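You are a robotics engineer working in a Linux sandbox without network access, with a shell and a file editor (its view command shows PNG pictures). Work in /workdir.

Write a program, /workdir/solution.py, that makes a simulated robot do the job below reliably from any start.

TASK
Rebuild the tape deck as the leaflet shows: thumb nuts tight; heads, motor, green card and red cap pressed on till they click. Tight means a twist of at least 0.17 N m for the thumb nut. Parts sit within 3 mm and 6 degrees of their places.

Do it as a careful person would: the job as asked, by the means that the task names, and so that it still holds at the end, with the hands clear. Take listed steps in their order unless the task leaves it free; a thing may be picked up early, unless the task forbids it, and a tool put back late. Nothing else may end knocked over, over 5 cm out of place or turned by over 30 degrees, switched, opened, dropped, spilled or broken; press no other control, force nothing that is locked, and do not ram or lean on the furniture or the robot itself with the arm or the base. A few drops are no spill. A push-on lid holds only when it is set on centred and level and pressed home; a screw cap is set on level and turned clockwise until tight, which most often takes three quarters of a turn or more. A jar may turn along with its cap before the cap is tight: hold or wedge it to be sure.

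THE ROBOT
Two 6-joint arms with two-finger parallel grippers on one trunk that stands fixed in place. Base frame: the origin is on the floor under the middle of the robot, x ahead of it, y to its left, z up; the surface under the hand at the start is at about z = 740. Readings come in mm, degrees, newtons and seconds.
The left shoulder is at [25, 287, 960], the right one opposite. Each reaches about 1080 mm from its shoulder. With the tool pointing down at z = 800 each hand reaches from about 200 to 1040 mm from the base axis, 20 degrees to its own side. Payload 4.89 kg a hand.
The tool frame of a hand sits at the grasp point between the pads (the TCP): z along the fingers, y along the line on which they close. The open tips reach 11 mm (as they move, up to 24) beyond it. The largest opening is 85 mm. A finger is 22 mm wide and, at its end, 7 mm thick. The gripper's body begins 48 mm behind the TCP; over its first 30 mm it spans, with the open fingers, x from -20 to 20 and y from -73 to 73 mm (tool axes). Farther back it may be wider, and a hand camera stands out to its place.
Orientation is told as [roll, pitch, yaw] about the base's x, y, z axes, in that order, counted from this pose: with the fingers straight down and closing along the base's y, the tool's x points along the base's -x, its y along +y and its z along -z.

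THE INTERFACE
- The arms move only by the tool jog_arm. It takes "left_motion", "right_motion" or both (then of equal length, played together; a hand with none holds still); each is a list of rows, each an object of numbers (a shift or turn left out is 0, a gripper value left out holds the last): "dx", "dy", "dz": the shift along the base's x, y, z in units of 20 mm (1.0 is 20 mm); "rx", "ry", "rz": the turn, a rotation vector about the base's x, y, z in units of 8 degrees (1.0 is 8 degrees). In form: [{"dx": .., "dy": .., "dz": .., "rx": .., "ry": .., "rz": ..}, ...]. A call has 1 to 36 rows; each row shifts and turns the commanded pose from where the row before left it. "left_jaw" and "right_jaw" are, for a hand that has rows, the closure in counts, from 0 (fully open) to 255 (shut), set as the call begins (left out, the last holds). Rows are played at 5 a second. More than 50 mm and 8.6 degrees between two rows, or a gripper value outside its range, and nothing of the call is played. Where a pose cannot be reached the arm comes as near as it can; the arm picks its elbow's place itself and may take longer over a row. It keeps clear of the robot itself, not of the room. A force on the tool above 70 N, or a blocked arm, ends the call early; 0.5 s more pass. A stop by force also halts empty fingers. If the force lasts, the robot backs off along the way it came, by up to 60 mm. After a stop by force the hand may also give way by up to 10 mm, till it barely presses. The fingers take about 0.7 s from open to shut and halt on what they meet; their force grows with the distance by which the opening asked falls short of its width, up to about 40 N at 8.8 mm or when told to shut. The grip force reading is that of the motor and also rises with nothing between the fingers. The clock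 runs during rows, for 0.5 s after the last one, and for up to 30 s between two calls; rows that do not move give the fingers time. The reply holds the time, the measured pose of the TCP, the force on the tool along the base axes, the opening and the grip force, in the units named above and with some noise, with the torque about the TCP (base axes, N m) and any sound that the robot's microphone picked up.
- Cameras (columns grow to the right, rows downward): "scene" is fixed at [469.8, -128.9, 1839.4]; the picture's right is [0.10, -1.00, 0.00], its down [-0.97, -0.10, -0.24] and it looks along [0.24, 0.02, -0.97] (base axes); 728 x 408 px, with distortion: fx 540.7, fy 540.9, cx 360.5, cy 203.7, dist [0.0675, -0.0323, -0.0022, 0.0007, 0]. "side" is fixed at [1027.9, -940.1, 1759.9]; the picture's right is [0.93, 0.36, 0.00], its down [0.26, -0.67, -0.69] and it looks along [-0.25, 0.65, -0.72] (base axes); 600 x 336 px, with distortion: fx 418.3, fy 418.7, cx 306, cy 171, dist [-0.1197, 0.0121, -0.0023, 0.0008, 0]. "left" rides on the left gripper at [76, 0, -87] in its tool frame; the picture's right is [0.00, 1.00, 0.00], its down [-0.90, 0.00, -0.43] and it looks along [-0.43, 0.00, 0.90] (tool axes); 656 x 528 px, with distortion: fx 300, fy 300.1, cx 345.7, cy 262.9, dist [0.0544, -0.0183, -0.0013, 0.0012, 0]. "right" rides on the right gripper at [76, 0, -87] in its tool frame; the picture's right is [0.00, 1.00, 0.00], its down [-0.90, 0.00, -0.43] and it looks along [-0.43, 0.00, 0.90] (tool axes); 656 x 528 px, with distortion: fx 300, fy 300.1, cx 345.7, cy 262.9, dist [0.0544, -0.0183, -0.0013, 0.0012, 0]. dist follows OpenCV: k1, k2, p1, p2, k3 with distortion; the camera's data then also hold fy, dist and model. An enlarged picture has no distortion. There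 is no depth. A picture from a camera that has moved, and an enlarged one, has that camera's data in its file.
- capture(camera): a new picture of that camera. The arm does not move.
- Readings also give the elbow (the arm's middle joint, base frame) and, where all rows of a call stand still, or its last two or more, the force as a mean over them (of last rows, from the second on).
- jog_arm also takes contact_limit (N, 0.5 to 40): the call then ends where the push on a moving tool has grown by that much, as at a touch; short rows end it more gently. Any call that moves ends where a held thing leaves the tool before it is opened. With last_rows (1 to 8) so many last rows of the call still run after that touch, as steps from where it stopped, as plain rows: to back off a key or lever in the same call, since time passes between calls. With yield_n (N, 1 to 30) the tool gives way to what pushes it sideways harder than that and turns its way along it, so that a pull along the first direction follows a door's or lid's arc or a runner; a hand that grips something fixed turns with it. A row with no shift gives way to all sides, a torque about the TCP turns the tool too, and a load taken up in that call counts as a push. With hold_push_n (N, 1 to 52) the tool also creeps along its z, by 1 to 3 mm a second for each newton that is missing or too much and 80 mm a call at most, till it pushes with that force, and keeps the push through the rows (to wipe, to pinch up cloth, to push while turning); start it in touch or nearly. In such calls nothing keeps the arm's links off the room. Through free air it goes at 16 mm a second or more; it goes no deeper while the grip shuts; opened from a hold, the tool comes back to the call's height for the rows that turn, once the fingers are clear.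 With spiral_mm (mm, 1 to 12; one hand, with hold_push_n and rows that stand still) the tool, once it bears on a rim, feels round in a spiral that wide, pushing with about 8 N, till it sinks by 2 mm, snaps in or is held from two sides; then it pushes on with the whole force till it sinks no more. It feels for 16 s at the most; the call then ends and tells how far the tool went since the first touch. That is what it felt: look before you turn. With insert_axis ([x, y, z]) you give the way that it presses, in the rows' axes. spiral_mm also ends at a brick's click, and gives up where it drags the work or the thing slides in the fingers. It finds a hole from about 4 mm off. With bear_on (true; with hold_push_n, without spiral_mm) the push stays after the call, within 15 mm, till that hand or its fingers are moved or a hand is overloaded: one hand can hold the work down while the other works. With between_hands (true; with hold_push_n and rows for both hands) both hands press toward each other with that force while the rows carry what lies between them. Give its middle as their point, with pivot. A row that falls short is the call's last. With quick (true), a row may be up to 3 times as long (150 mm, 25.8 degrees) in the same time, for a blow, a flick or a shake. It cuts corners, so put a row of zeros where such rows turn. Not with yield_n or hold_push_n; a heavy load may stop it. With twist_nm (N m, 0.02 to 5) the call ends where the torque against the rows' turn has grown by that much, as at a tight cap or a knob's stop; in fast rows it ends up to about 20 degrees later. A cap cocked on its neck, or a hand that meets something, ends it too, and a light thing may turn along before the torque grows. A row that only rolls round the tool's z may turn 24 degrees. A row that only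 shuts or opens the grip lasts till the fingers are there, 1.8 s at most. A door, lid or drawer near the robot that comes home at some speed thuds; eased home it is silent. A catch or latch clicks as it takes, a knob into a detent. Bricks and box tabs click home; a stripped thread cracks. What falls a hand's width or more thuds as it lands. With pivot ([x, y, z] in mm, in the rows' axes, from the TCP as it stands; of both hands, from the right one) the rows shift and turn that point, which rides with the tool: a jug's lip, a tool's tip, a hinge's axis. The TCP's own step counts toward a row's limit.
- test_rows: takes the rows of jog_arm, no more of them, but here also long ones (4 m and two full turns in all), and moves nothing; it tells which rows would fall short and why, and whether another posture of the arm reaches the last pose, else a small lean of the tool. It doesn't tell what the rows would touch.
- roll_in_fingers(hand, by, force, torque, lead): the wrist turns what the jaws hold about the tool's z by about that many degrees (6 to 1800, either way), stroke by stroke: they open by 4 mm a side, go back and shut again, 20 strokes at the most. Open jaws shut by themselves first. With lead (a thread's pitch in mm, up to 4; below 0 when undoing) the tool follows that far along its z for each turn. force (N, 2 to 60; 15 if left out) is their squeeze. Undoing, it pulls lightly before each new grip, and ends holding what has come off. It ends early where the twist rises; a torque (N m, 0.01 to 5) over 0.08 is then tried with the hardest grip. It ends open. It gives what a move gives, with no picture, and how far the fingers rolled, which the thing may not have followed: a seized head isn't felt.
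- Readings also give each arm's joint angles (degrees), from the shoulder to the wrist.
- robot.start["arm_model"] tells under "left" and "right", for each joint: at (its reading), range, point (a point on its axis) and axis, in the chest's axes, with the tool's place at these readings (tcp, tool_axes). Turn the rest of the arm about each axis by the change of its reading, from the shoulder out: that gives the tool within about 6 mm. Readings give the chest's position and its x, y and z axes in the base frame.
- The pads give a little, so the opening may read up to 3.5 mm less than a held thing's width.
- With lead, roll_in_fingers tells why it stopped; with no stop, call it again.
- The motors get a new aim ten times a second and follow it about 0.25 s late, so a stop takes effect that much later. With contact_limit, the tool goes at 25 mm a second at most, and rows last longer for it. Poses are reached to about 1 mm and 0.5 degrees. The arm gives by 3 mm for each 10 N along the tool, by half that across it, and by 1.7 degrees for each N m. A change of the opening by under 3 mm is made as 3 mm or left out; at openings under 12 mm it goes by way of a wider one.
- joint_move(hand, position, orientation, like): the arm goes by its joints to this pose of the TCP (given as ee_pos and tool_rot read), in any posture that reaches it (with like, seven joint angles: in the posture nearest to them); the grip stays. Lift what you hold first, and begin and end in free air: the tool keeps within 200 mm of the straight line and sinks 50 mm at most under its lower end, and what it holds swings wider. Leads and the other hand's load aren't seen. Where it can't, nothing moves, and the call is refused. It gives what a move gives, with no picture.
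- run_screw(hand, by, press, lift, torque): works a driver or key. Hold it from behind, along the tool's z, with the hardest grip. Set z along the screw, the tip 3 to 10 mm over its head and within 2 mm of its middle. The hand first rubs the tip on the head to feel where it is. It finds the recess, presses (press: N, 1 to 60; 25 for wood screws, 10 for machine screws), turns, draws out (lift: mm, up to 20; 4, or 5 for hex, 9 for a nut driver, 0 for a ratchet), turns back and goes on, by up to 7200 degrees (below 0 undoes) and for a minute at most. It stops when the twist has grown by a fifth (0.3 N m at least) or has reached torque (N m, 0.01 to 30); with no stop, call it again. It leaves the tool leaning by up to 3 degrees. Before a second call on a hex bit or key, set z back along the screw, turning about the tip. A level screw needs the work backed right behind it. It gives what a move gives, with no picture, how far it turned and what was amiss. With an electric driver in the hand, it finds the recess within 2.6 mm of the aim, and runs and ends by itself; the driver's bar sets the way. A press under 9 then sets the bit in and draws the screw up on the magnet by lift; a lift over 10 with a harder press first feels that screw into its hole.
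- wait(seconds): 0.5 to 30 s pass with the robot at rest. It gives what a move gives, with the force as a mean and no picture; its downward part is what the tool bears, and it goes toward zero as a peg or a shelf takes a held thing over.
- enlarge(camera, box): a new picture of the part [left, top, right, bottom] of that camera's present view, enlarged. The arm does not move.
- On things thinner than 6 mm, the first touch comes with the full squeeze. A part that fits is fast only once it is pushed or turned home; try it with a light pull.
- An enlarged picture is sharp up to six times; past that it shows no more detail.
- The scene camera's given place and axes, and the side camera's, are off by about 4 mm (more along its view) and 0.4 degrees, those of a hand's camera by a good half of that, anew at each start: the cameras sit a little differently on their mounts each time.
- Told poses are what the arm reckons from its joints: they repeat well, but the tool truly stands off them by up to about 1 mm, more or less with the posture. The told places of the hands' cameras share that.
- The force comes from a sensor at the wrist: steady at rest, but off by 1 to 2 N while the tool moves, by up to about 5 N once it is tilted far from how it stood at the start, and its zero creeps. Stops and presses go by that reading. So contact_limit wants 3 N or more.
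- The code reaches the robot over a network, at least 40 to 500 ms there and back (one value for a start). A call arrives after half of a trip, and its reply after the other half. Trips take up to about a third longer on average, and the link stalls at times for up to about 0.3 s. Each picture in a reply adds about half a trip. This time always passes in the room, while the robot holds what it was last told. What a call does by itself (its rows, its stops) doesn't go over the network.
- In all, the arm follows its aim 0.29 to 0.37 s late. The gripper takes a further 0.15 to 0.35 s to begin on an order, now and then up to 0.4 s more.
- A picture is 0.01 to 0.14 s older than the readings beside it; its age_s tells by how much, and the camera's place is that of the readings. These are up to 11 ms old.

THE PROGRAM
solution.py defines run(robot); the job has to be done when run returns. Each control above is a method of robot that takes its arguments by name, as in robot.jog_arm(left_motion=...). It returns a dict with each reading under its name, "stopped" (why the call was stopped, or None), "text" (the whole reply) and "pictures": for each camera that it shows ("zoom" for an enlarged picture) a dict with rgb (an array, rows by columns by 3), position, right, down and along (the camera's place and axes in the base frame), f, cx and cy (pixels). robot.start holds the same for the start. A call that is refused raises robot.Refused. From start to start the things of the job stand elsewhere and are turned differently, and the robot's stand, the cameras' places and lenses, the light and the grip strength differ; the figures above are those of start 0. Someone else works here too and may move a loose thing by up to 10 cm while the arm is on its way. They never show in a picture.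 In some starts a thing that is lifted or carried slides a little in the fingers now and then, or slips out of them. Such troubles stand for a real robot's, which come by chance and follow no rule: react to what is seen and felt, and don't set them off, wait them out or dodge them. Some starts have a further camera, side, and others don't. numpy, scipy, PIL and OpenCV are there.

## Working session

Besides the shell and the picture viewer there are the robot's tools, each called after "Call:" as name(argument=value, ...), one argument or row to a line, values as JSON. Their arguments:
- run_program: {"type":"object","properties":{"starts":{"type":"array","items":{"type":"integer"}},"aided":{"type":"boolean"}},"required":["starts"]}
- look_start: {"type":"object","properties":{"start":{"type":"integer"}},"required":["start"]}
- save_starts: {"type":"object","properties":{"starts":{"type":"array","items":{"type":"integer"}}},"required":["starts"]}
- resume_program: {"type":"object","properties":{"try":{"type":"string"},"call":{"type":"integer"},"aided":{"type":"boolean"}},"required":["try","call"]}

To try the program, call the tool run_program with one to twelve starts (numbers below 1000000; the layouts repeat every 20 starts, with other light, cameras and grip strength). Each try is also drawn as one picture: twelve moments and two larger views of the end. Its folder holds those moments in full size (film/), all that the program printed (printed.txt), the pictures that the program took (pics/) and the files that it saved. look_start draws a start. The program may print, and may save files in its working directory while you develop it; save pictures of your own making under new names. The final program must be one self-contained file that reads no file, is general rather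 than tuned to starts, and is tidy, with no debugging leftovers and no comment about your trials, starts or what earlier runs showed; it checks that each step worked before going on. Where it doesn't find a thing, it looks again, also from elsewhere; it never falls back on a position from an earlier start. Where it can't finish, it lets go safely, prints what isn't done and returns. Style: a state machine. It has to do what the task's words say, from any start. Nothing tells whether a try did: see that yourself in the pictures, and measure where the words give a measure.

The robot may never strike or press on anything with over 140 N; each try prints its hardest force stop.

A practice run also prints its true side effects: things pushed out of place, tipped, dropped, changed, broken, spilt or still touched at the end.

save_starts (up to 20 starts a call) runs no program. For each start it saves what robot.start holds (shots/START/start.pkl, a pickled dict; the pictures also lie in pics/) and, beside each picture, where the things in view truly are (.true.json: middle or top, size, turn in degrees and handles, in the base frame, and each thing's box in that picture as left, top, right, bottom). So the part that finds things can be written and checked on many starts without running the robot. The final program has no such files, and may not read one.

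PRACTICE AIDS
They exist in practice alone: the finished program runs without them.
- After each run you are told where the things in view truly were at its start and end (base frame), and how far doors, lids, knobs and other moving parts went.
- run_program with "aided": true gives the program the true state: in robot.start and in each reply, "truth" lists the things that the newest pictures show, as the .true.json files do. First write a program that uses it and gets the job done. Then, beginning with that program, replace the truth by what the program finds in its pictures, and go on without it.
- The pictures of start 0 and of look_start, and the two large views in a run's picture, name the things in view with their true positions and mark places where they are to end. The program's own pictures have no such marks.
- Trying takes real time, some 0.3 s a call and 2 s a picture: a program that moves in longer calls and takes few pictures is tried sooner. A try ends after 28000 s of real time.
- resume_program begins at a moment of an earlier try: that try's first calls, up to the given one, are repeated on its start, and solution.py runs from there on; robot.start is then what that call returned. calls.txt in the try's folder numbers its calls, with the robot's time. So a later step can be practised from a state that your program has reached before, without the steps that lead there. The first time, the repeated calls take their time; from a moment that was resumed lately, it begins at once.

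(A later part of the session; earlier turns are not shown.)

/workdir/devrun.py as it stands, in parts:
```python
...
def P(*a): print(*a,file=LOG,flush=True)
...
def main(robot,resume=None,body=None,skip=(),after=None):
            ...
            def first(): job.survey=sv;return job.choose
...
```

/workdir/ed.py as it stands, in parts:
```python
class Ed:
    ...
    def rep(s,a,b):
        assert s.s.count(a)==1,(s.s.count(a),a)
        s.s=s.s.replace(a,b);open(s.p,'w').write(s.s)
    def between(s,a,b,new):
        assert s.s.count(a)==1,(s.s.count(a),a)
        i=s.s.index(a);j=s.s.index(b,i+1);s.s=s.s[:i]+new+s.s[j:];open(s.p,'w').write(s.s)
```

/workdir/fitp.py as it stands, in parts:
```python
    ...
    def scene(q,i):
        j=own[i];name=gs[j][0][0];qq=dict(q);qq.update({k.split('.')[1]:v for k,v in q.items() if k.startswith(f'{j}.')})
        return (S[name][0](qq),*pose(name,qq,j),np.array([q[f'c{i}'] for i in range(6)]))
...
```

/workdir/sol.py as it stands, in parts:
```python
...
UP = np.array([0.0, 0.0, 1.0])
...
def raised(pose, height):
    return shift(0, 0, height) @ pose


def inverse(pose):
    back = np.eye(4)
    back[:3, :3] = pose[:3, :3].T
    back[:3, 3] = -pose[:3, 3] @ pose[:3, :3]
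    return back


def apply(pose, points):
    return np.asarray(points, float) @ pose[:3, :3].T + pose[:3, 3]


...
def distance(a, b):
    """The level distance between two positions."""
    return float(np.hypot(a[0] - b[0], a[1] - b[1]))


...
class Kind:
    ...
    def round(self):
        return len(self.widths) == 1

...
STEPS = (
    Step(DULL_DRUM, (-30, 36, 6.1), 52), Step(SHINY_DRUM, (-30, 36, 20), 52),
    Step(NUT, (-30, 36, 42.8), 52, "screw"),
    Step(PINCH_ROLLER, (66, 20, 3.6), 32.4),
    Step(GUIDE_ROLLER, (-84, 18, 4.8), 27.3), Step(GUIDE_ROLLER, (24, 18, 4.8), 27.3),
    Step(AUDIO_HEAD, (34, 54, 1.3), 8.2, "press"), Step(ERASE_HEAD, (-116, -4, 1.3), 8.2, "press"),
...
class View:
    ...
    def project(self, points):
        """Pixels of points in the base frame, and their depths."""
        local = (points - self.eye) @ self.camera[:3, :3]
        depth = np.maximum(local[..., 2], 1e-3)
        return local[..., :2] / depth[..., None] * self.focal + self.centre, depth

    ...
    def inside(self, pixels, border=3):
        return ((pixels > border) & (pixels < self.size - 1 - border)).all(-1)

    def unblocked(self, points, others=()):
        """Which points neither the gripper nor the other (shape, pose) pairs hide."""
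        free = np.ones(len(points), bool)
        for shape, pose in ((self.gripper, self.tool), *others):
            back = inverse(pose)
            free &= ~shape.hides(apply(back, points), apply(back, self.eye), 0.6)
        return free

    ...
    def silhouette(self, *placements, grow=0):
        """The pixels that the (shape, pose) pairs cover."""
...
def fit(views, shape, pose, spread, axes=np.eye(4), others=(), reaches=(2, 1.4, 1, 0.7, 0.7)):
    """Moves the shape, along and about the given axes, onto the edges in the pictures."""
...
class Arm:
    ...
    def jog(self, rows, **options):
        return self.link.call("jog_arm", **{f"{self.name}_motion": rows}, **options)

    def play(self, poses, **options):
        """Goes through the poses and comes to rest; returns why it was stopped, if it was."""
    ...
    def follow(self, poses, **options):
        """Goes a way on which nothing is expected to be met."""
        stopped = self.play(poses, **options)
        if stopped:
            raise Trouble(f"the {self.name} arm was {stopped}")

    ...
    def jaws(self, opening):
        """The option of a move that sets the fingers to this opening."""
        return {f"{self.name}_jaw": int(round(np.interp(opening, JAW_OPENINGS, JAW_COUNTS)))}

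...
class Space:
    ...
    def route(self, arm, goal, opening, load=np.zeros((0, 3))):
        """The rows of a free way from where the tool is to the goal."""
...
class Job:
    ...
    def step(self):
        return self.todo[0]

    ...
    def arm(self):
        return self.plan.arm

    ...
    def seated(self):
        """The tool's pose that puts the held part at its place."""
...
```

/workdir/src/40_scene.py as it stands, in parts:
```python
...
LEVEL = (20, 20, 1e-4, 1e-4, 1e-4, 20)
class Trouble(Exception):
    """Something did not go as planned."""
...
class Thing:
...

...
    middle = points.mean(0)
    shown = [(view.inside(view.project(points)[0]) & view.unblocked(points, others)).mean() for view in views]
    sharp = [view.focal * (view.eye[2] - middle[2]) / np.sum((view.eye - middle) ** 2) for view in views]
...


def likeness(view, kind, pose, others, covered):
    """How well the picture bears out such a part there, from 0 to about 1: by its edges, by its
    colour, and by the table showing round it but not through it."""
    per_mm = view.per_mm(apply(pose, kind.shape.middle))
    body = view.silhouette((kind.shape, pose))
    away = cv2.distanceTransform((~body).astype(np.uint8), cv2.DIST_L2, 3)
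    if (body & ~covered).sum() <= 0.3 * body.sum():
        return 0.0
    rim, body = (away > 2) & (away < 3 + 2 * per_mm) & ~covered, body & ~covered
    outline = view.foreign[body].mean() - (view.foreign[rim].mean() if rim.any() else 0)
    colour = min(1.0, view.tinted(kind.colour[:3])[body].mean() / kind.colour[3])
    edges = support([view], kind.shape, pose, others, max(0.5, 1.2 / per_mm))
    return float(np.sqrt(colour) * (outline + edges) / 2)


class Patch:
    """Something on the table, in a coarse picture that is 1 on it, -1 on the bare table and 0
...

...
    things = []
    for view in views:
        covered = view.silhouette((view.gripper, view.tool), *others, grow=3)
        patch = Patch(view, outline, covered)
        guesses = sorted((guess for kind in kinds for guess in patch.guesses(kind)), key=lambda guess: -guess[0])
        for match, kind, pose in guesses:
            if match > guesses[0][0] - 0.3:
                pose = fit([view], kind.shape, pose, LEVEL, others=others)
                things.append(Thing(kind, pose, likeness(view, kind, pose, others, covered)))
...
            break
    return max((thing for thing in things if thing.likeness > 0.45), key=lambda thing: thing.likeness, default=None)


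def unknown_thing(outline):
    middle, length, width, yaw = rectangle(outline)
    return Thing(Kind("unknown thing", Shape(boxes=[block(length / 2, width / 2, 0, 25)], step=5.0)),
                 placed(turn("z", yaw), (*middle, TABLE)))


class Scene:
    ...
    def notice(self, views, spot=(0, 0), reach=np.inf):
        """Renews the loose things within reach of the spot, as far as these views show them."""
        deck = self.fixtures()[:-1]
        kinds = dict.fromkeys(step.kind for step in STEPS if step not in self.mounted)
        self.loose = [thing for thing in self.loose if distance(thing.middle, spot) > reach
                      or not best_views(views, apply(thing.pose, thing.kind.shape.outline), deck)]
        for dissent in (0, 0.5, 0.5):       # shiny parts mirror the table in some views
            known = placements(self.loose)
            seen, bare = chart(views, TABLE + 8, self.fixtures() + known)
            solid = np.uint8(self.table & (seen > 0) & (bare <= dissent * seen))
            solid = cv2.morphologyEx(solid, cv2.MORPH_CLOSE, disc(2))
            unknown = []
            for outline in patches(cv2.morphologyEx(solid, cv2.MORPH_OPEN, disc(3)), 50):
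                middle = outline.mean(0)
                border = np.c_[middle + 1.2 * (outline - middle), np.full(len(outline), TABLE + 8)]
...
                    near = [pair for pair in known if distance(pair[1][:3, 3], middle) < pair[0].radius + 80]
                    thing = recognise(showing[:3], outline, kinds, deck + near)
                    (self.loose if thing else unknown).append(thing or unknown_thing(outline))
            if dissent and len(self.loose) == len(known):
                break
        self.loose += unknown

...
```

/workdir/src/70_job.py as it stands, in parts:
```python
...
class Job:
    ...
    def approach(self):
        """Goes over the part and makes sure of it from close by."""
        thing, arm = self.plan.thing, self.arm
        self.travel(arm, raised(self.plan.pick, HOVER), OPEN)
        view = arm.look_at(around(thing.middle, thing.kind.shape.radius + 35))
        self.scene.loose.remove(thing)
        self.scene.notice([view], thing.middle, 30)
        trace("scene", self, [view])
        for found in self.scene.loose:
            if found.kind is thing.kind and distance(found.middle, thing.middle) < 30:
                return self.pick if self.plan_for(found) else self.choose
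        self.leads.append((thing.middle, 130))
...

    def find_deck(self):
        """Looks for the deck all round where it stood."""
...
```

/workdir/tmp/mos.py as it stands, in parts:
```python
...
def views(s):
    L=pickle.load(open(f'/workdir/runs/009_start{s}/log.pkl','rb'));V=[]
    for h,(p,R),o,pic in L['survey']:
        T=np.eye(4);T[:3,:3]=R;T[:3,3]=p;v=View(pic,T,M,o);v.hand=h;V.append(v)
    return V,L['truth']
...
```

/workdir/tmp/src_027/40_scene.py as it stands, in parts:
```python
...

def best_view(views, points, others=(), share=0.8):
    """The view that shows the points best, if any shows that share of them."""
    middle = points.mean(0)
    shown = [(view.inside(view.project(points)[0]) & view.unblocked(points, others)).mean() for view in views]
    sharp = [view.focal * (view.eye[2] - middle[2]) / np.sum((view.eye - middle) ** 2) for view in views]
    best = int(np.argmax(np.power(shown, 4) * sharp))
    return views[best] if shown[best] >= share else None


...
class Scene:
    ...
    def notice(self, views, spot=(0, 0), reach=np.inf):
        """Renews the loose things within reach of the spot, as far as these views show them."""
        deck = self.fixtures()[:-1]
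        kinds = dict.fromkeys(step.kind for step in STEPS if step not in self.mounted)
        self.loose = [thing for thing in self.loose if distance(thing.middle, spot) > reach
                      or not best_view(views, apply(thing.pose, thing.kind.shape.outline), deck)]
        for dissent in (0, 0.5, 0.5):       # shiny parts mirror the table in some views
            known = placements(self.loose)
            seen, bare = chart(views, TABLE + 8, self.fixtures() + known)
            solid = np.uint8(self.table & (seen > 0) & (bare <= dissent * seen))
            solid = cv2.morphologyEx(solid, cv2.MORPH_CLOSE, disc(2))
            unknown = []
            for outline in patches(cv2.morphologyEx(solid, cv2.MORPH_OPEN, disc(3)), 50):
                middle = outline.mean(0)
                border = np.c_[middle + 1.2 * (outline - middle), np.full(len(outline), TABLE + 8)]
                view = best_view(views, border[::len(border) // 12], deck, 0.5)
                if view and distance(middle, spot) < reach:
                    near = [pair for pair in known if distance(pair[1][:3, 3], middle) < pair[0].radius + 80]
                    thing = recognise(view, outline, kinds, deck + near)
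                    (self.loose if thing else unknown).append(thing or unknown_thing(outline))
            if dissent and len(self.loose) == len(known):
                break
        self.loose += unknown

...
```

View /workdir/tmp/o.png

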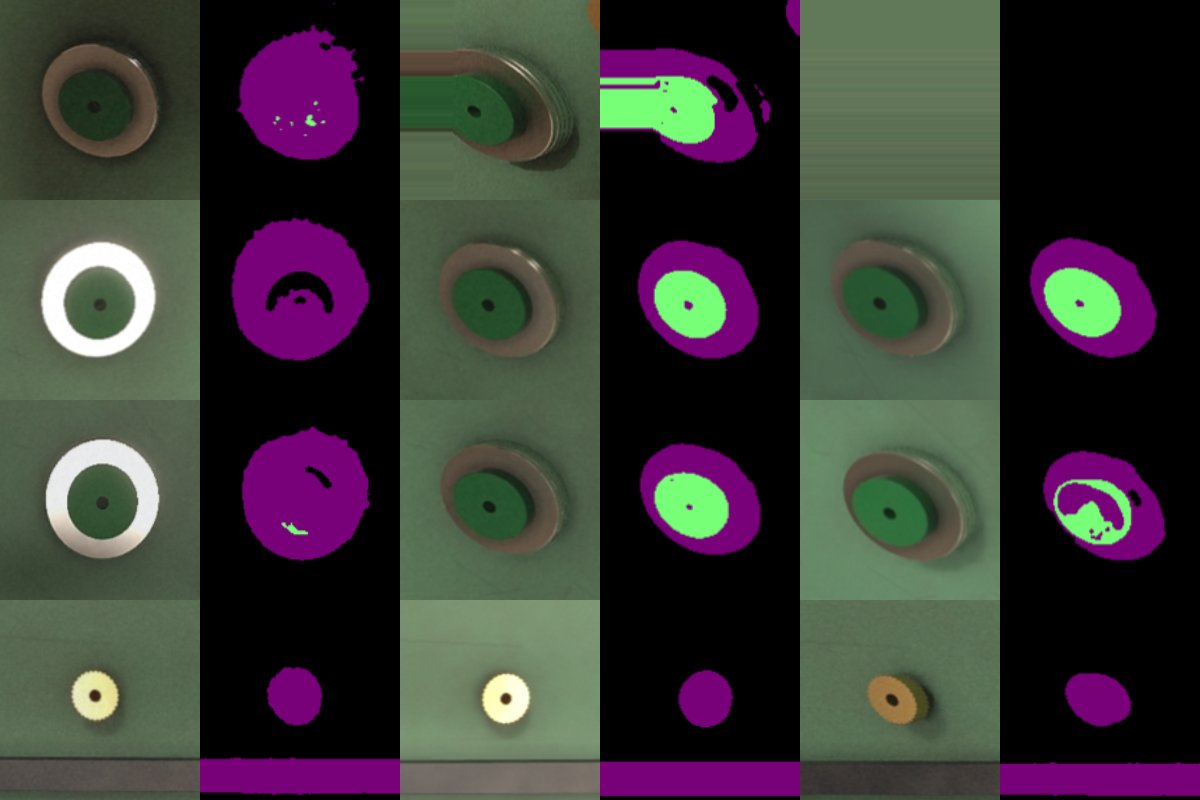

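```bash
cd /workdir && python3 - <<'E'
from ed import Ed
e=Ed('src/40_scene.py')
e.between('def best_view(','def likeness(','''def best_views(views, points, others=(), share=0.8):
    """The views that show that share of the points, the best first."""
    middle = points.mean(0)
    shown = [(view.inside(view.project(points)[0]) & view.unblocked(points, others)).mean() for view in views]
    sharp = [view.focal * (view.eye[2] - middle[2]) / np.sum((view.eye - middle) ** 2) for view in views]
    return [views[i] for i in np.argsort(-np.power(shown, 4) * sharp) if shown[i] >= share]


''')
e.between('def recognise(','def unknown_thing(','''def recognise(views, outline, kinds, others):
    """The likeliest part of these kinds that lies within the outline, if any is likely. Shade and
    glare spoil the colours, so in doubt the next view is asked."""
    things = []
    for view in views:
        covered = view.silhouette((view.gripper, view.tool), *others, grow=3)
        patch = Patch(view, outline, covered)
        guesses = sorted((guess for kind in kinds for guess in patch.guesses(kind)), key=lambda guess: -guess[0])
        for match, kind, pose in guesses:
            if match > guesses[0][0] - 0.3:
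                pose = fit([view], kind.shape, pose, LEVEL, others=others)
                things.append(Thing(kind, pose, likeness(view, kind, pose, others, covered)))
        if any(thing.likeness > 0.72 for thing in things):
            break
    return max((thing for thing in things if thing.likeness > 0.45), key=lambda thing: thing.likeness, default=None)


''')
e.rep('or not best_view(views, apply','or not best_views(views, apply')
e.rep('''                view = best_view(views, border[::len(border) // 12], deck, 0.5)
                if view and distance(middle, spot) < reach:''','''                showing = best_views(views, border[::len(border) // 12], deck, 0.5)
                if showing and distance(middle, spot) < reach:''')
e.rep('recognise(view, outline, kinds, deck + near)','recognise(showing[:3], outline, kinds, deck + near)')
e=Ed('src/70_job.py')
e.rep('''        self.leads.append((thing.middle, 130))
        return self.search

    def find_deck''','''        self.leads.append((thing.middle, 130))
        if self.setbacks:
            self.fallen.add(thing.kind)
        raise Trouble(f"the {thing.kind.name} is not where it was seen")

    def find_deck''')
E
sh build.sh; grep -n "best_view(" src/*; time (python3 tmp/sv2.py 019 020_start4 > tmp/o1.txt & python3 tmp/sv2.py 020_start5 027 > tmp/o2.txt; wait; cat tmp/o1.txt tmp/o2.txt)
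```

```text
019_start40 missing [] extra [] []
019_start41 missing [] extra [] []
019_start42 missing [] extra ['pinch roller'] [('pinch rol', [507.0, -118.0], 0.61)]
019_start43 missing [] extra [] [('shiny dru', [929.0, -112.0], 0.82)]
019_start44 missing [] extra [] []
019_start46 missing [] extra ['unknown thing'] [('shiny dru', [823.0, -300.0], 0.8), ('unknown t', [797.0, 560.0], 0.0)]
020_start45 missing [] extra [] []
020_start47 missing [] extra [] []
020_start48 missing [] extra [] []
020_start49 missing [] extra [] []
020_start50 missing [] extra [] [('shiny dru', [528.0, -488.0], 0.82)]
020_start51 missing [] extra [] []
020_start52 missing [] extra [] []
020_start53 missing [] extra [] []
027_start54 missing [] extra [] []
027_start55 missing [] extra [] []
027_start56 missing [] extra [] []
027_start57 missing [] extra [] []
027_start58 missing [] extra [] []
027_start59 missing [] extra [] []
027_start60 missing [] extra [] []
027_start61 missing [] extra [] []
real	1m11.663s
user	2m8.256s
sys	0m1.028s
```

```bash
cd /workdir && cat > tmp/exp_slip.py <<'E'
import devrun
from devrun import *
def body_for(n,late=0.6,skip=(2,18)):
  def body(job):
    seed=int(abs(job.link.readings['left_ee_pos'][0]*10+job.link.readings['right_ee_pos'][1]*1000));rng=np.random.default_rng(seed)
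    job.todo=[s for s in job.todo if STEPS.index(s) not in skip]
    doomed=[job.todo[i] for i in rng.choice(len(job.todo),n,replace=False)]
    P('doomed',[s.kind.name for s in doomed])
    aim=job.aim
    def aim2():
        if job.step not in doomed: return aim()
        doomed.remove(job.step);arm=job.arm
        goal=raised(job.seated(),job.step.hover)
        space=job.space()
        for other in job.arms:
            if other is not arm and distance(other.pose[:3,3],other.parking[:3,3])>20: other.follow(space.route(other,other.parking,other.opening))
        way=space.route(arm,goal,arm.opening,apply(job.held,job.step.kind.shape.outline))
        k=int(len(way)*(rng.uniform(.5,1) if rng.random()<late else rng.uniform(0,.5)));k=max(0,k-3)
        if k: arm.follow(way[:k])
        arm.play(way[k:k+4],**arm.jaws(arm.opening+14));arm.jog([{}],**arm.jaws(0))
        raise Trouble('DROP at deck %s'%apply(inverse(job.scene.deck),arm.pose[:3,3]).round())
    aim2.__name__='aim';job.aim=aim2
    give_up=job.give_up
    def go_on():
        give_up();P('GAVE UP',job.step.kind.name)
        job.todo.pop(0);job.seat,job.moves,job.setbacks,job.held=None,0,[],None
        return job.choose
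    job.give_up=go_on
    job.run()
  return body
E
cat > solution.py <<'E'
import sys; sys.path[:0]=['/workdir','/workdir/tmp']
import devrun,exp_slip,sol
sol.SETBACKS=5
def run(robot): devrun.main(robot,body=exp_slip.body_for(7))
E
rm -rf runs/00[1-9]_*/pics runs/01[0-8]_*/pics
```

```text
(no output)
```

Call:
run_program(
  starts=[62,63,64,65,66,67],
)

```text
start 62: the program ran to its end; ended at 2076 s after 908 calls; force stops 0; side effects: td bridge is still touched; picture: runs/028_start62/film.png
truly, at the start (base frame, mm): deck chassis middle [710.0, -42.0, 779.0], turned -91.0 degrees; dull drum half middle [890.0, 205.0, 752.0], turned -8.0 degrees; shiny drum half middle [580.0, -354.0, 751.0], turned 80.0 degrees; large cam gear middle [784.0, 361.0, 749.0], turned -18.0 degrees; reel table middle [842.0, -363.0, 751.0], turned -131.0 degrees; reel table middle [690.0, 243.0, 751.0], turned -133.0 degrees; idler gear middle [630.0, -266.0, 748.0], turned 97.0 degrees; small gear middle [574.0, 114.0, 748.0], turned 116.0 degrees; guide roller middle [568.0, -277.0, 750.0], turned 178.0 degrees; guide roller middle [625.0, 143.0, 750.0], turned -40.0 degrees; pinch roller middle [823.0, -520.0, 751.0], turned 75.0 degrees; bridge bar middle [492.0, -3.0, 744.0], turned -83.0 degrees; roller cap middle [701.0, 348.0, 745.0], turned -101.0 degrees; loading motor middle [666.0, -472.0, 752.0], turned -44.0 degrees; erase head middle [843.0, 34.0, 747.0], turned 169.0 degrees; audio head middle [486.0, -248.0, 748.0], turned -113.0 degrees
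truly, at the end (base frame, mm): deck chassis middle [710.0, -42.0, 779.0], turned -91.0 degrees; dull drum half middle [867.0, 99.0, 756.0], turned 161.0 degrees; shiny drum half middle [747.0, -13.0, 781.0], turned 110.0 degrees; large cam gear middle [650.0, -139.0, 775.0], turned 63.0 degrees; reel table middle [656.0, 25.0, 777.0], turned -177.0 degrees; reel table middle [654.0, -65.0, 777.0], turned -47.0 degrees; idler gear middle [655.0, -20.0, 774.0], turned 170.0 degrees; small gear middle [690.0, -146.0, 774.0], turned 2.0 degrees; guide roller middle [728.0, -67.0, 779.0], turned 176.0 degrees; guide roller middle [731.0, 41.0, 779.0], turned 33.0 degrees; pinch roller middle [728.0, -108.0, 779.0], turned 43.0 degrees; bridge bar middle [491.0, -3.0, 745.0], turned -83.0 degrees; roller cap middle [729.0, -109.0, 797.0], turned 150.0 degrees; loading motor middle [729.0, -153.0, 783.0], turned -92.0 degrees; erase head middle [709.0, 74.0, 779.0], turned 89.0 degrees; audio head middle [763.0, -78.0, 779.0], turned 89.0 degrees
Stopped, because no hand can take the dull drum half where it lies.
Not mounted: dull drum half, shiny drum half, pinch roller, guide roller, guide roller, audio head, erase head, red cap, green card, motor, black reel table, idler gear, white reel table, small gear, large cam gear, bridge bar, thumb nut
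ck
    self.look_at_held(lifted=False)
    ~~~~~~~~~~~~~~~~~^^^^^^^^^^^^^^
  File "/workdir/sol.py", line 1453, in look_at_held
    self.measure_held(self.arm.look_at(around(middle, shape.radius + 5)), lifted)
    ~~~~~~~~~~~~~~~~~^^^^^^^^^^^^^^^^^^^^^^^^^^^^^^^^^^^^^^^^^^^^^^^^^^^^^^^^^^^^
  File "/workdir/sol.py", line 1448, in measure_held
    trace("held", self, view, before, np.round([guesses[0][0], max(guess[0] for guess in guesses[1:])], 2))
                                                               ~~~^^^^^^^^^^^^^^^^^^^^^^^^^^^^^^^^^^^
ValueError: max() iterable argument is empty

start 63: the program ran to its end; ended at 1911 s after 746 calls; force stops 0; side effects: td bridge is still touched; picture: runs/028_start63/film.png
truly, at the start (base frame, mm): deck chassis middle [800.0, 86.0, 779.0], turned -90.0 degrees; dull drum half middle [919.0, 325.0, 752.0], turned -85.0 degrees; shiny drum half middle [930.0, -111.0, 751.0], turned 160.0 degrees; large cam gear middle [652.0, 179.0, 749.0], turned -99.0 degrees; reel table middle [806.0, -346.0, 751.0], turned 159.0 degrees; reel table middle [705.0, 440.0, 751.0], turned -11.0 degrees; idler gear middle [856.0, -247.0, 748.0], turned 53.0 degrees; small gear middle [866.0, 393.0, 748.0], turned 19.0 degrees; guide roller middle [935.0, 113.0, 750.0], turned -94.0 degrees; guide roller middle [814.0, 446.0, 750.0], turned -180.0 degrees; pinch roller middle [801.0, -180.0, 751.0], turned -125.0 degrees; bridge bar middle [594.0, 92.0, 744.0], turned -91.0 degrees; roller cap middle [855.0, 270.0, 745.0], turned -157.0 degrees; loading motor middle [601.0, -73.0, 752.0], turned 36.0 degrees; erase head middle [750.0, 328.0, 747.0], turned 65.0 degrees; audio head middle [931.0, 63.0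, 748.0], turned -139.0 degrees
truly, at the end (base frame, mm): deck chassis middle [800.0, 86.0, 779.0], turned -90.0 degrees; dull drum half middle [837.0, 116.0, 782.0], turned 35.0 degrees; shiny drum half middle [837.0, 116.0, 795.0], turned -169.0 degrees; large cam gear middle [652.0, 179.0, 749.0], turned -99.0 degrees; reel table middle [806.0, -346.0, 751.0], turned 159.0 degrees; reel table middle [744.0, 62.0, 777.0], turned 60.0 degrees; idler gear middle [744.0, 107.0, 774.0], turned -157.0 degrees; small gear middle [783.0, -18.0, 774.0], turned 78.0 degrees; guide roller middle [818.0, 170.0, 779.0], turned -19.0 degrees; guide roller middle [818.0, 62.0, 779.0], turned -66.0 degrees; pinch roller middle [820.0, 20.0, 779.0], turned -124.0 degrees; bridge bar middle [594.0, 92.0, 745.0], turned -91.0 degrees; roller cap middle [820.0, 20.0, 796.0], turned -82.0 degrees; loading motor middle [602.0, -74.0, 752.0], turned -53.0 degrees; erase head middle [796.0, 202.0, 778.0], turned 89.0 degrees; audio head middle [854.0, 52.0, 779.0], turned 90.0 degrees
Stopped, because no hand can take the motor where it lies.
Not mounted: motor, black reel table, idler gear, white reel table, small gear, large cam gear, bridge bar, thumb nut
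Stopped, because the fingers missed the white reel table.
Not mounted: white reel table, small gear, large cam gear, bridge bar, thumb nut
Stopped, because no hand can take the large cam gear where it lies.
Not mounted: large cam gear, bridge bar, thumb nut
ck
    self.look_at_held(lifted=False)
    ~~~~~~~~~~~~~~~~~^^^^^^^^^^^^^^
  File "/workdir/sol.py", line 1453, in look_at_held
    self.measure_held(self.arm.look_at(around(middle, shape.radius + 5)), lifted)
    ~~~~~~~~~~~~~~~~~^^^^^^^^^^^^^^^^^^^^^^^^^^^^^^^^^^^^^^^^^^^^^^^^^^^^^^^^^^^^
  File "/workdir/sol.py", line 1448, in measure_held
    trace("held", self, view, before, np.round([guesses[0][0], max(guess[0] for guess in guesses[1:])], 2))
                                                               ~~~^^^^^^^^^^^^^^^^^^^^^^^^^^^^^^^^^^^
ValueError: max() iterable argument is empty

start 64: the program ran to its end; ended at 1976 s after 843 calls; force stops 0; side effects: td bridge is still touched; picture: runs/028_start64/film.png
truly, at the start (base frame, mm): deck chassis middle [725.0, -44.0, 779.0], turned -86.0 degrees; dull drum half middle [1012.0, 240.0, 752.0], turned -17.0 degrees; shiny drum half middle [553.0, -340.0, 751.0], turned -13.0 degrees; large cam gear middle [821.0, 435.0, 749.0], turned 70.0 degrees; reel table middle [974.0, -367.0, 751.0], turned -70.0 degrees; reel table middle [775.0, 281.0, 751.0], turned 158.0 degrees; idler gear middle [887.0, -98.0, 748.0], turned -58.0 degrees; small gear middle [662.0, 354.0, 748.0], turned 134.0 degrees; guide roller middle [689.0, -227.0, 750.0], turned -89.0 degrees; guide roller middle [726.0, 226.0, 750.0], turned -103.0 degrees; pinch roller middle [608.0, -243.0, 751.0], turned -172.0 degrees; bridge bar middle [570.0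, -31.0, 744.0], turned -86.0 degrees; roller cap middle [678.0, 172.0, 745.0], turned -109.0 degrees; loading motor middle [687.0, -446.0, 752.0], turned -108.0 degrees; erase head middle [614.0, 132.0, 747.0], turned -47.0 degrees; audio head middle [756.0, -241.0, 748.0], turned 47.0 degrees
truly, at the end (base frame, mm): deck chassis middle [725.0, -44.0, 779.0], turned -86.0 degrees; dull drum half middle [759.0, -11.0, 782.0], turned 73.0 degrees; shiny drum half middle [759.0, -11.0, 795.0], turned 6.0 degrees; large cam gear middle [675.0, -146.0, 775.0], turned 115.0 degrees; reel table middle [664.0, 18.0, 777.0], turned -12.0 degrees; reel table middle [671.0, -72.0, 777.0], turned 133.0 degrees; idler gear middle [668.0, -27.0, 774.0], turned 20.0 degrees; small gear middle [716.0, -149.0, 774.0], turned 101.0 degrees; guide roller middle [745.0, -67.0, 779.0], turned -40.0 degrees; guide roller middle [737.0, 41.0, 779.0], turned -174.0 degrees; pinch roller middle [750.0, -108.0, 779.0], turned 176.0 degrees; bridge bar middle [570.0, -31.0, 745.0], turned -86.0 degrees; roller cap middle [723.0, 151.0, 745.0], turned 69.0 degrees; loading motor middle [755.0, -152.0, 783.0], turned 59.0 degrees; erase head middle [713.0, 72.0, 778.0], turned -86.0 degrees; audio head middle [782.0, -74.0, 778.0], turned 94.0 degrees
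Stopped, because the red cap does not go on.
Not mounted: red cap, green card, motor, black reel table, idler gear, white reel table, small gear, large cam gear, bridge bar, thumb nut
ck
    self.look_at_held(lifted=False)
    ~~~~~~~~~~~~~~~~~^^^^^^^^^^^^^^
  File "/workdir/sol.py", line 1453, in look_at_held
    self.measure_held(self.arm.look_at(around(middle, shape.radius + 5)), lifted)
    ~~~~~~~~~~~~~~~~~^^^^^^^^^^^^^^^^^^^^^^^^^^^^^^^^^^^^^^^^^^^^^^^^^^^^^^^^^^^^
  File "/workdir/sol.py", line 1448, in measure_held
    trace("held", self, view, before, np.round([guesses[0][0], max(guess[0] for guess in guesses[1:])], 2))
                                                               ~~~^^^^^^^^^^^^^^^^^^^^^^^^^^^^^^^^^^^
ValueError: max() iterable argument is empty

start 65: the program ran to its end; ended at 1602 s after 718 calls; force stops 1, the hardest at 70 N; side effects: td bridge is still touched; picture: runs/028_start65/film.png
truly, at the start (base frame, mm): deck chassis middle [711.0, -125.0, 779.0], turned 107.0 degrees; dull drum half middle [631.0, 96.0, 752.0], turned -75.0 degrees; shiny drum half middle [554.0, -469.0, 751.0], turned 12.0 degrees; large cam gear middle [697.0, 195.0, 749.0], turned 14.0 degrees; reel table middle [903.0, -530.0, 751.0], turned 154.0 degrees; reel table middle [823.0, 305.0, 751.0], turned -19.0 degrees; idler gear middle [814.0, -475.0, 748.0], turned 112.0 degrees; small gear middle [847.0, 207.0, 748.0], turned -24.0 degrees; guide roller middle [622.0, -430.0, 750.0], turned -33.0 degrees; guide roller middle [822.0, 97.0, 750.0], turned -41.0 degrees; pinch roller middle [461.0, 45.0, 751.0], turned 18.0 degrees; bridge bar middle [548.0, -120.0, 744.0], turned -90.0 degrees; roller cap middle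 [559.0, 164.0, 745.0], turned 40.0 degrees; loading motor middle [550.0, -311.0, 752.0], turned -109.0 degrees; erase head middle [721.0, 322.0, 747.0], turned -49.0 degrees; audio head middle [770.0, -383.0, 748.0], turned -163.0 degrees
truly, at the end (base frame, mm): deck chassis middle [711.0, -125.0, 779.0], turned 107.0 degrees; dull drum half middle [686.0, -164.0, 782.0], turned 47.0 degrees; shiny drum half middle [686.0, -163.0, 795.0], turned 28.0 degrees; large cam gear middle [739.0, -14.0, 775.0], turned 105.0 degrees; reel table middle [863.0, -415.0, 750.0], turned -108.0 degrees; reel table middle [759.0, -86.0, 777.0], turned 64.0 degrees; idler gear middle [772.0, -129.0, 774.0], turned 158.0 degrees; small gear middle [699.0, -20.0, 774.0], turned -52.0 degrees; guide roller middle [718.0, -210.0, 779.0], turned -92.0 degrees; guide roller middle [687.0, -107.0, 779.0], turned -115.0 degrees; pinch roller middle [674.0, -67.0, 779.0], turned 20.0 degrees; bridge bar middle [547.0, -120.0, 745.0], turned -90.0 degrees; roller cap middle [673.0, -67.0, 796.0], turned -34.0 degrees; loading motor middle [659.0, -25.0, 783.0], turned 167.0 degrees; erase head middle [748.0, -235.0, 779.0], turned 106.0 degrees; audio head middle [650.0, -107.0, 779.0], turned -73.0 degrees
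Stopped, because no hand can take the white reel table where it lies.
Not mounted: white reel table, small gear, large cam gear, bridge bar, thumb nut
ck
    self.look_at_held(lifted=False)
    ~~~~~~~~~~~~~~~~~^^^^^^^^^^^^^^
  File "/workdir/sol.py", line 1453, in look_at_held
    self.measure_held(self.arm.look_at(around(middle, shape.radius + 5)), lifted)
    ~~~~~~~~~~~~~~~~~^^^^^^^^^^^^^^^^^^^^^^^^^^^^^^^^^^^^^^^^^^^^^^^^^^^^^^^^^^^^
  File "/workdir/sol.py", line 1448, in measure_held
    trace("held", self, view, before, np.round([guesses[0][0], max(guess[0] for guess in guesses[1:])], 2))
                                                               ~~~^^^^^^^^^^^^^^^^^^^^^^^^^^^^^^^^^^^
ValueError: max() iterable argument is empty

start 66: the program ran to its end; ended at 2048 s after 916 calls; force stops 0; side effects: td bridge is still touched; picture: runs/028_start66/film.png
truly, at the start (base frame, mm): deck chassis middle [690.0, -16.0, 779.0], turned -90.0 degrees; dull drum half middle [788.0, 240.0, 752.0], turned 0.0 degrees; shiny drum half middle [823.0, -300.0, 751.0], turned -135.0 degrees; large cam gear middle [868.0, 288.0, 749.0], turned -106.0 degrees; reel table middle [820.0, -196.0, 751.0], turned 77.0 degrees; reel table middle [539.0, 160.0, 751.0], turned -1.0 degrees; idler gear middle [629.0, -350.0, 748.0], turned -149.0 degrees; small gear middle [828.0, 86.0, 748.0], turned 41.0 degrees; guide roller middle [672.0, -282.0, 750.0], turned -98.0 degrees; guide roller middle [750.0, 170.0, 750.0], turned 135.0 degrees; pinch roller middle [761.0, -200.0, 751.0], turned 69.0 degrees; bridge bar middle [511.0, -162.0, 744.0], turned -90.0 degrees; roller cap middle [492.0, 115.0, 745.0], turned 85.0 degrees; loading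 motor middle [805.0, -447.0, 752.0], turned -87.0 degrees; erase head middle [549.0, 269.0, 747.0], turned -112.0 degrees; audio head middle [900.0, -381.0, 748.0], turned 107.0 degrees
truly, at the end (base frame, mm): deck chassis middle [690.0, -16.0, 779.0], turned -90.0 degrees; dull drum half middle [727.0, 14.0, 782.0], turned 121.0 degrees; shiny drum half middle [727.0, 14.0, 795.0], turned 126.0 degrees; large cam gear middle [633.0, -115.0, 775.0], turned -106.0 degrees; reel table middle [634.0, 49.0, 777.0], turned -146.0 degrees; reel table middle [635.0, -40.0, 777.0], turned -31.0 degrees; idler gear middle [634.0, 5.0, 774.0], turned 15.0 degrees; small gear middle [674.0, -120.0, 774.0], turned 11.0 degrees; guide roller middle [709.0, -40.0, 780.0], turned -54.0 degrees; guide roller middle [708.0, 68.0, 779.0], turned 29.0 degrees; pinch roller middle [710.0, -82.0, 779.0], turned 40.0 degrees; bridge bar middle [510.0, -162.0, 745.0], turned -89.0 degrees; roller cap middle [523.0, 23.0, 745.0], turned -76.0 degrees; loading motor middle [713.0, -126.0, 783.0], turned -120.0 degrees; erase head middle [686.0, 100.0, 779.0], turned -90.0 degrees; audio head middle [745.0, -50.0, 778.0], turned 90.0 degrees
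Stopped, because the red cap does not go on.
Not mounted: red cap, green card, motor, black reel table, idler gear, white reel table, small gear, large cam gear, bridge bar, thumb nut
ck
    self.look_at_held(lifted=False)
    ~~~~~~~~~~~~~~~~~^^^^^^^^^^^^^^
  File "/workdir/sol.py", line 1453, in look_at_held
    self.measure_held(self.arm.look_at(around(middle, shape.radius + 5)), lifted)
    ~~~~~~~~~~~~~~~~~^^^^^^^^^^^^^^^^^^^^^^^^^^^^^^^^^^^^^^^^^^^^^^^^^^^^^^^^^^^^
  File "/workdir/sol.py", line 1448, in measure_held
    trace("held", self, view, before, np.round([guesses[0][0], max(guess[0] for guess in guesses[1:])], 2))
                                                               ~~~^^^^^^^^^^^^^^^^^^^^^^^^^^^^^^^^^^^
ValueError: max() iterable argument is empty

start 67: the program ran to its end; ended at 1236 s after 631 calls; force stops 0; side effects: td bridge is still touched; picture: runs/028_start67/film.png
truly, at the start (base frame, mm): deck chassis middle [712.0, 22.0, 779.0], turned -1.0 degrees; dull drum half middle [573.0, 367.0, 752.0], turned 114.0 degrees; shiny drum half middle [579.0, -324.0, 751.0], turned -83.0 degrees; large cam gear middle [880.0, 261.0, 749.0], turned 68.0 degrees; reel table middle [473.0, -204.0, 751.0], turned -118.0 degrees; reel table middle [698.0, 316.0, 751.0], turned -46.0 degrees; idler gear middle [809.0, -242.0, 748.0], turned 36.0 degrees; small gear middle [718.0, 206.0, 748.0], turned 21.0 degrees; guide roller middle [870.0, -224.0, 750.0], turned -39.0 degrees; guide roller middle [789.0, 313.0, 750.0], turned -36.0 degrees; pinch roller middle [875.0, -290.0, 751.0], turned -137.0 degrees; bridge bar middle [540.0, -14.0, 744.0], turned -88.0 degrees; roller cap middle [483.0, 129.0, 745.0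], turned 53.0 degrees; loading motor middle [686.0, -365.0, 752.0], turned -101.0 degrees; erase head middle [802.0, 376.0, 747.0], turned -55.0 degrees; audio head middle [668.0, -194.0, 748.0], turned -66.0 degrees
truly, at the end (base frame, mm): deck chassis middle [712.0, 22.0, 779.0], turned -1.0 degrees; dull drum half middle [683.0, 58.0, 782.0], turned -141.0 degrees; shiny drum half middle [682.0, 58.0, 795.0], turned 36.0 degrees; large cam gear middle [810.0, -37.0, 775.0], turned 163.0 degrees; reel table middle [646.0, -33.0, 777.0], turned -134.0 degrees; reel table middle [735.0, -34.0, 777.0], turned -77.0 degrees; idler gear middle [690.0, -33.0, 774.0], turned 161.0 degrees; small gear middle [816.0, 4.0, 774.0], turned 52.0 degrees; guide roller middle [736.0, 40.0, 779.0], turned -84.0 degrees; guide roller middle [628.0, 41.0, 779.0], turned -52.0 degrees; pinch roller middle [778.0, 41.0, 779.0], turned -92.0 degrees; bridge bar middle [539.0, -15.0, 745.0], turned -88.0 degrees; roller cap middle [778.0, 41.0, 796.0], turned 129.0 degrees; loading motor middle [822.0, 43.0, 783.0], turned -79.0 degrees; erase head middle [596.0, 20.0, 778.0], turned 0.0 degrees; audio head middle [747.0, 76.0, 778.0], turned -1.0 degrees
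ck
    self.look_at_held(lifted=False)
    ~~~~~~~~~~~~~~~~~^^^^^^^^^^^^^^
  File "/workdir/sol.py", line 1453, in look_at_held
    self.measure_held(self.arm.look_at(around(middle, shape.radius + 5)), lifted)
    ~~~~~~~~~~~~~~~~~^^^^^^^^^^^^^^^^^^^^^^^^^^^^^^^^^^^^^^^^^^^^^^^^^^^^^^^^^^^^
  File "/workdir/sol.py", line 1448, in measure_held
    trace("held", self, view, before, np.round([guesses[0][0], max(guess[0] for guess in guesses[1:])], 2))
                                                               ~~~^^^^^^^^^^^^^^^^^^^^^^^^^^^^^^^^^^^
ValueError: max() iterable argument is empty
```

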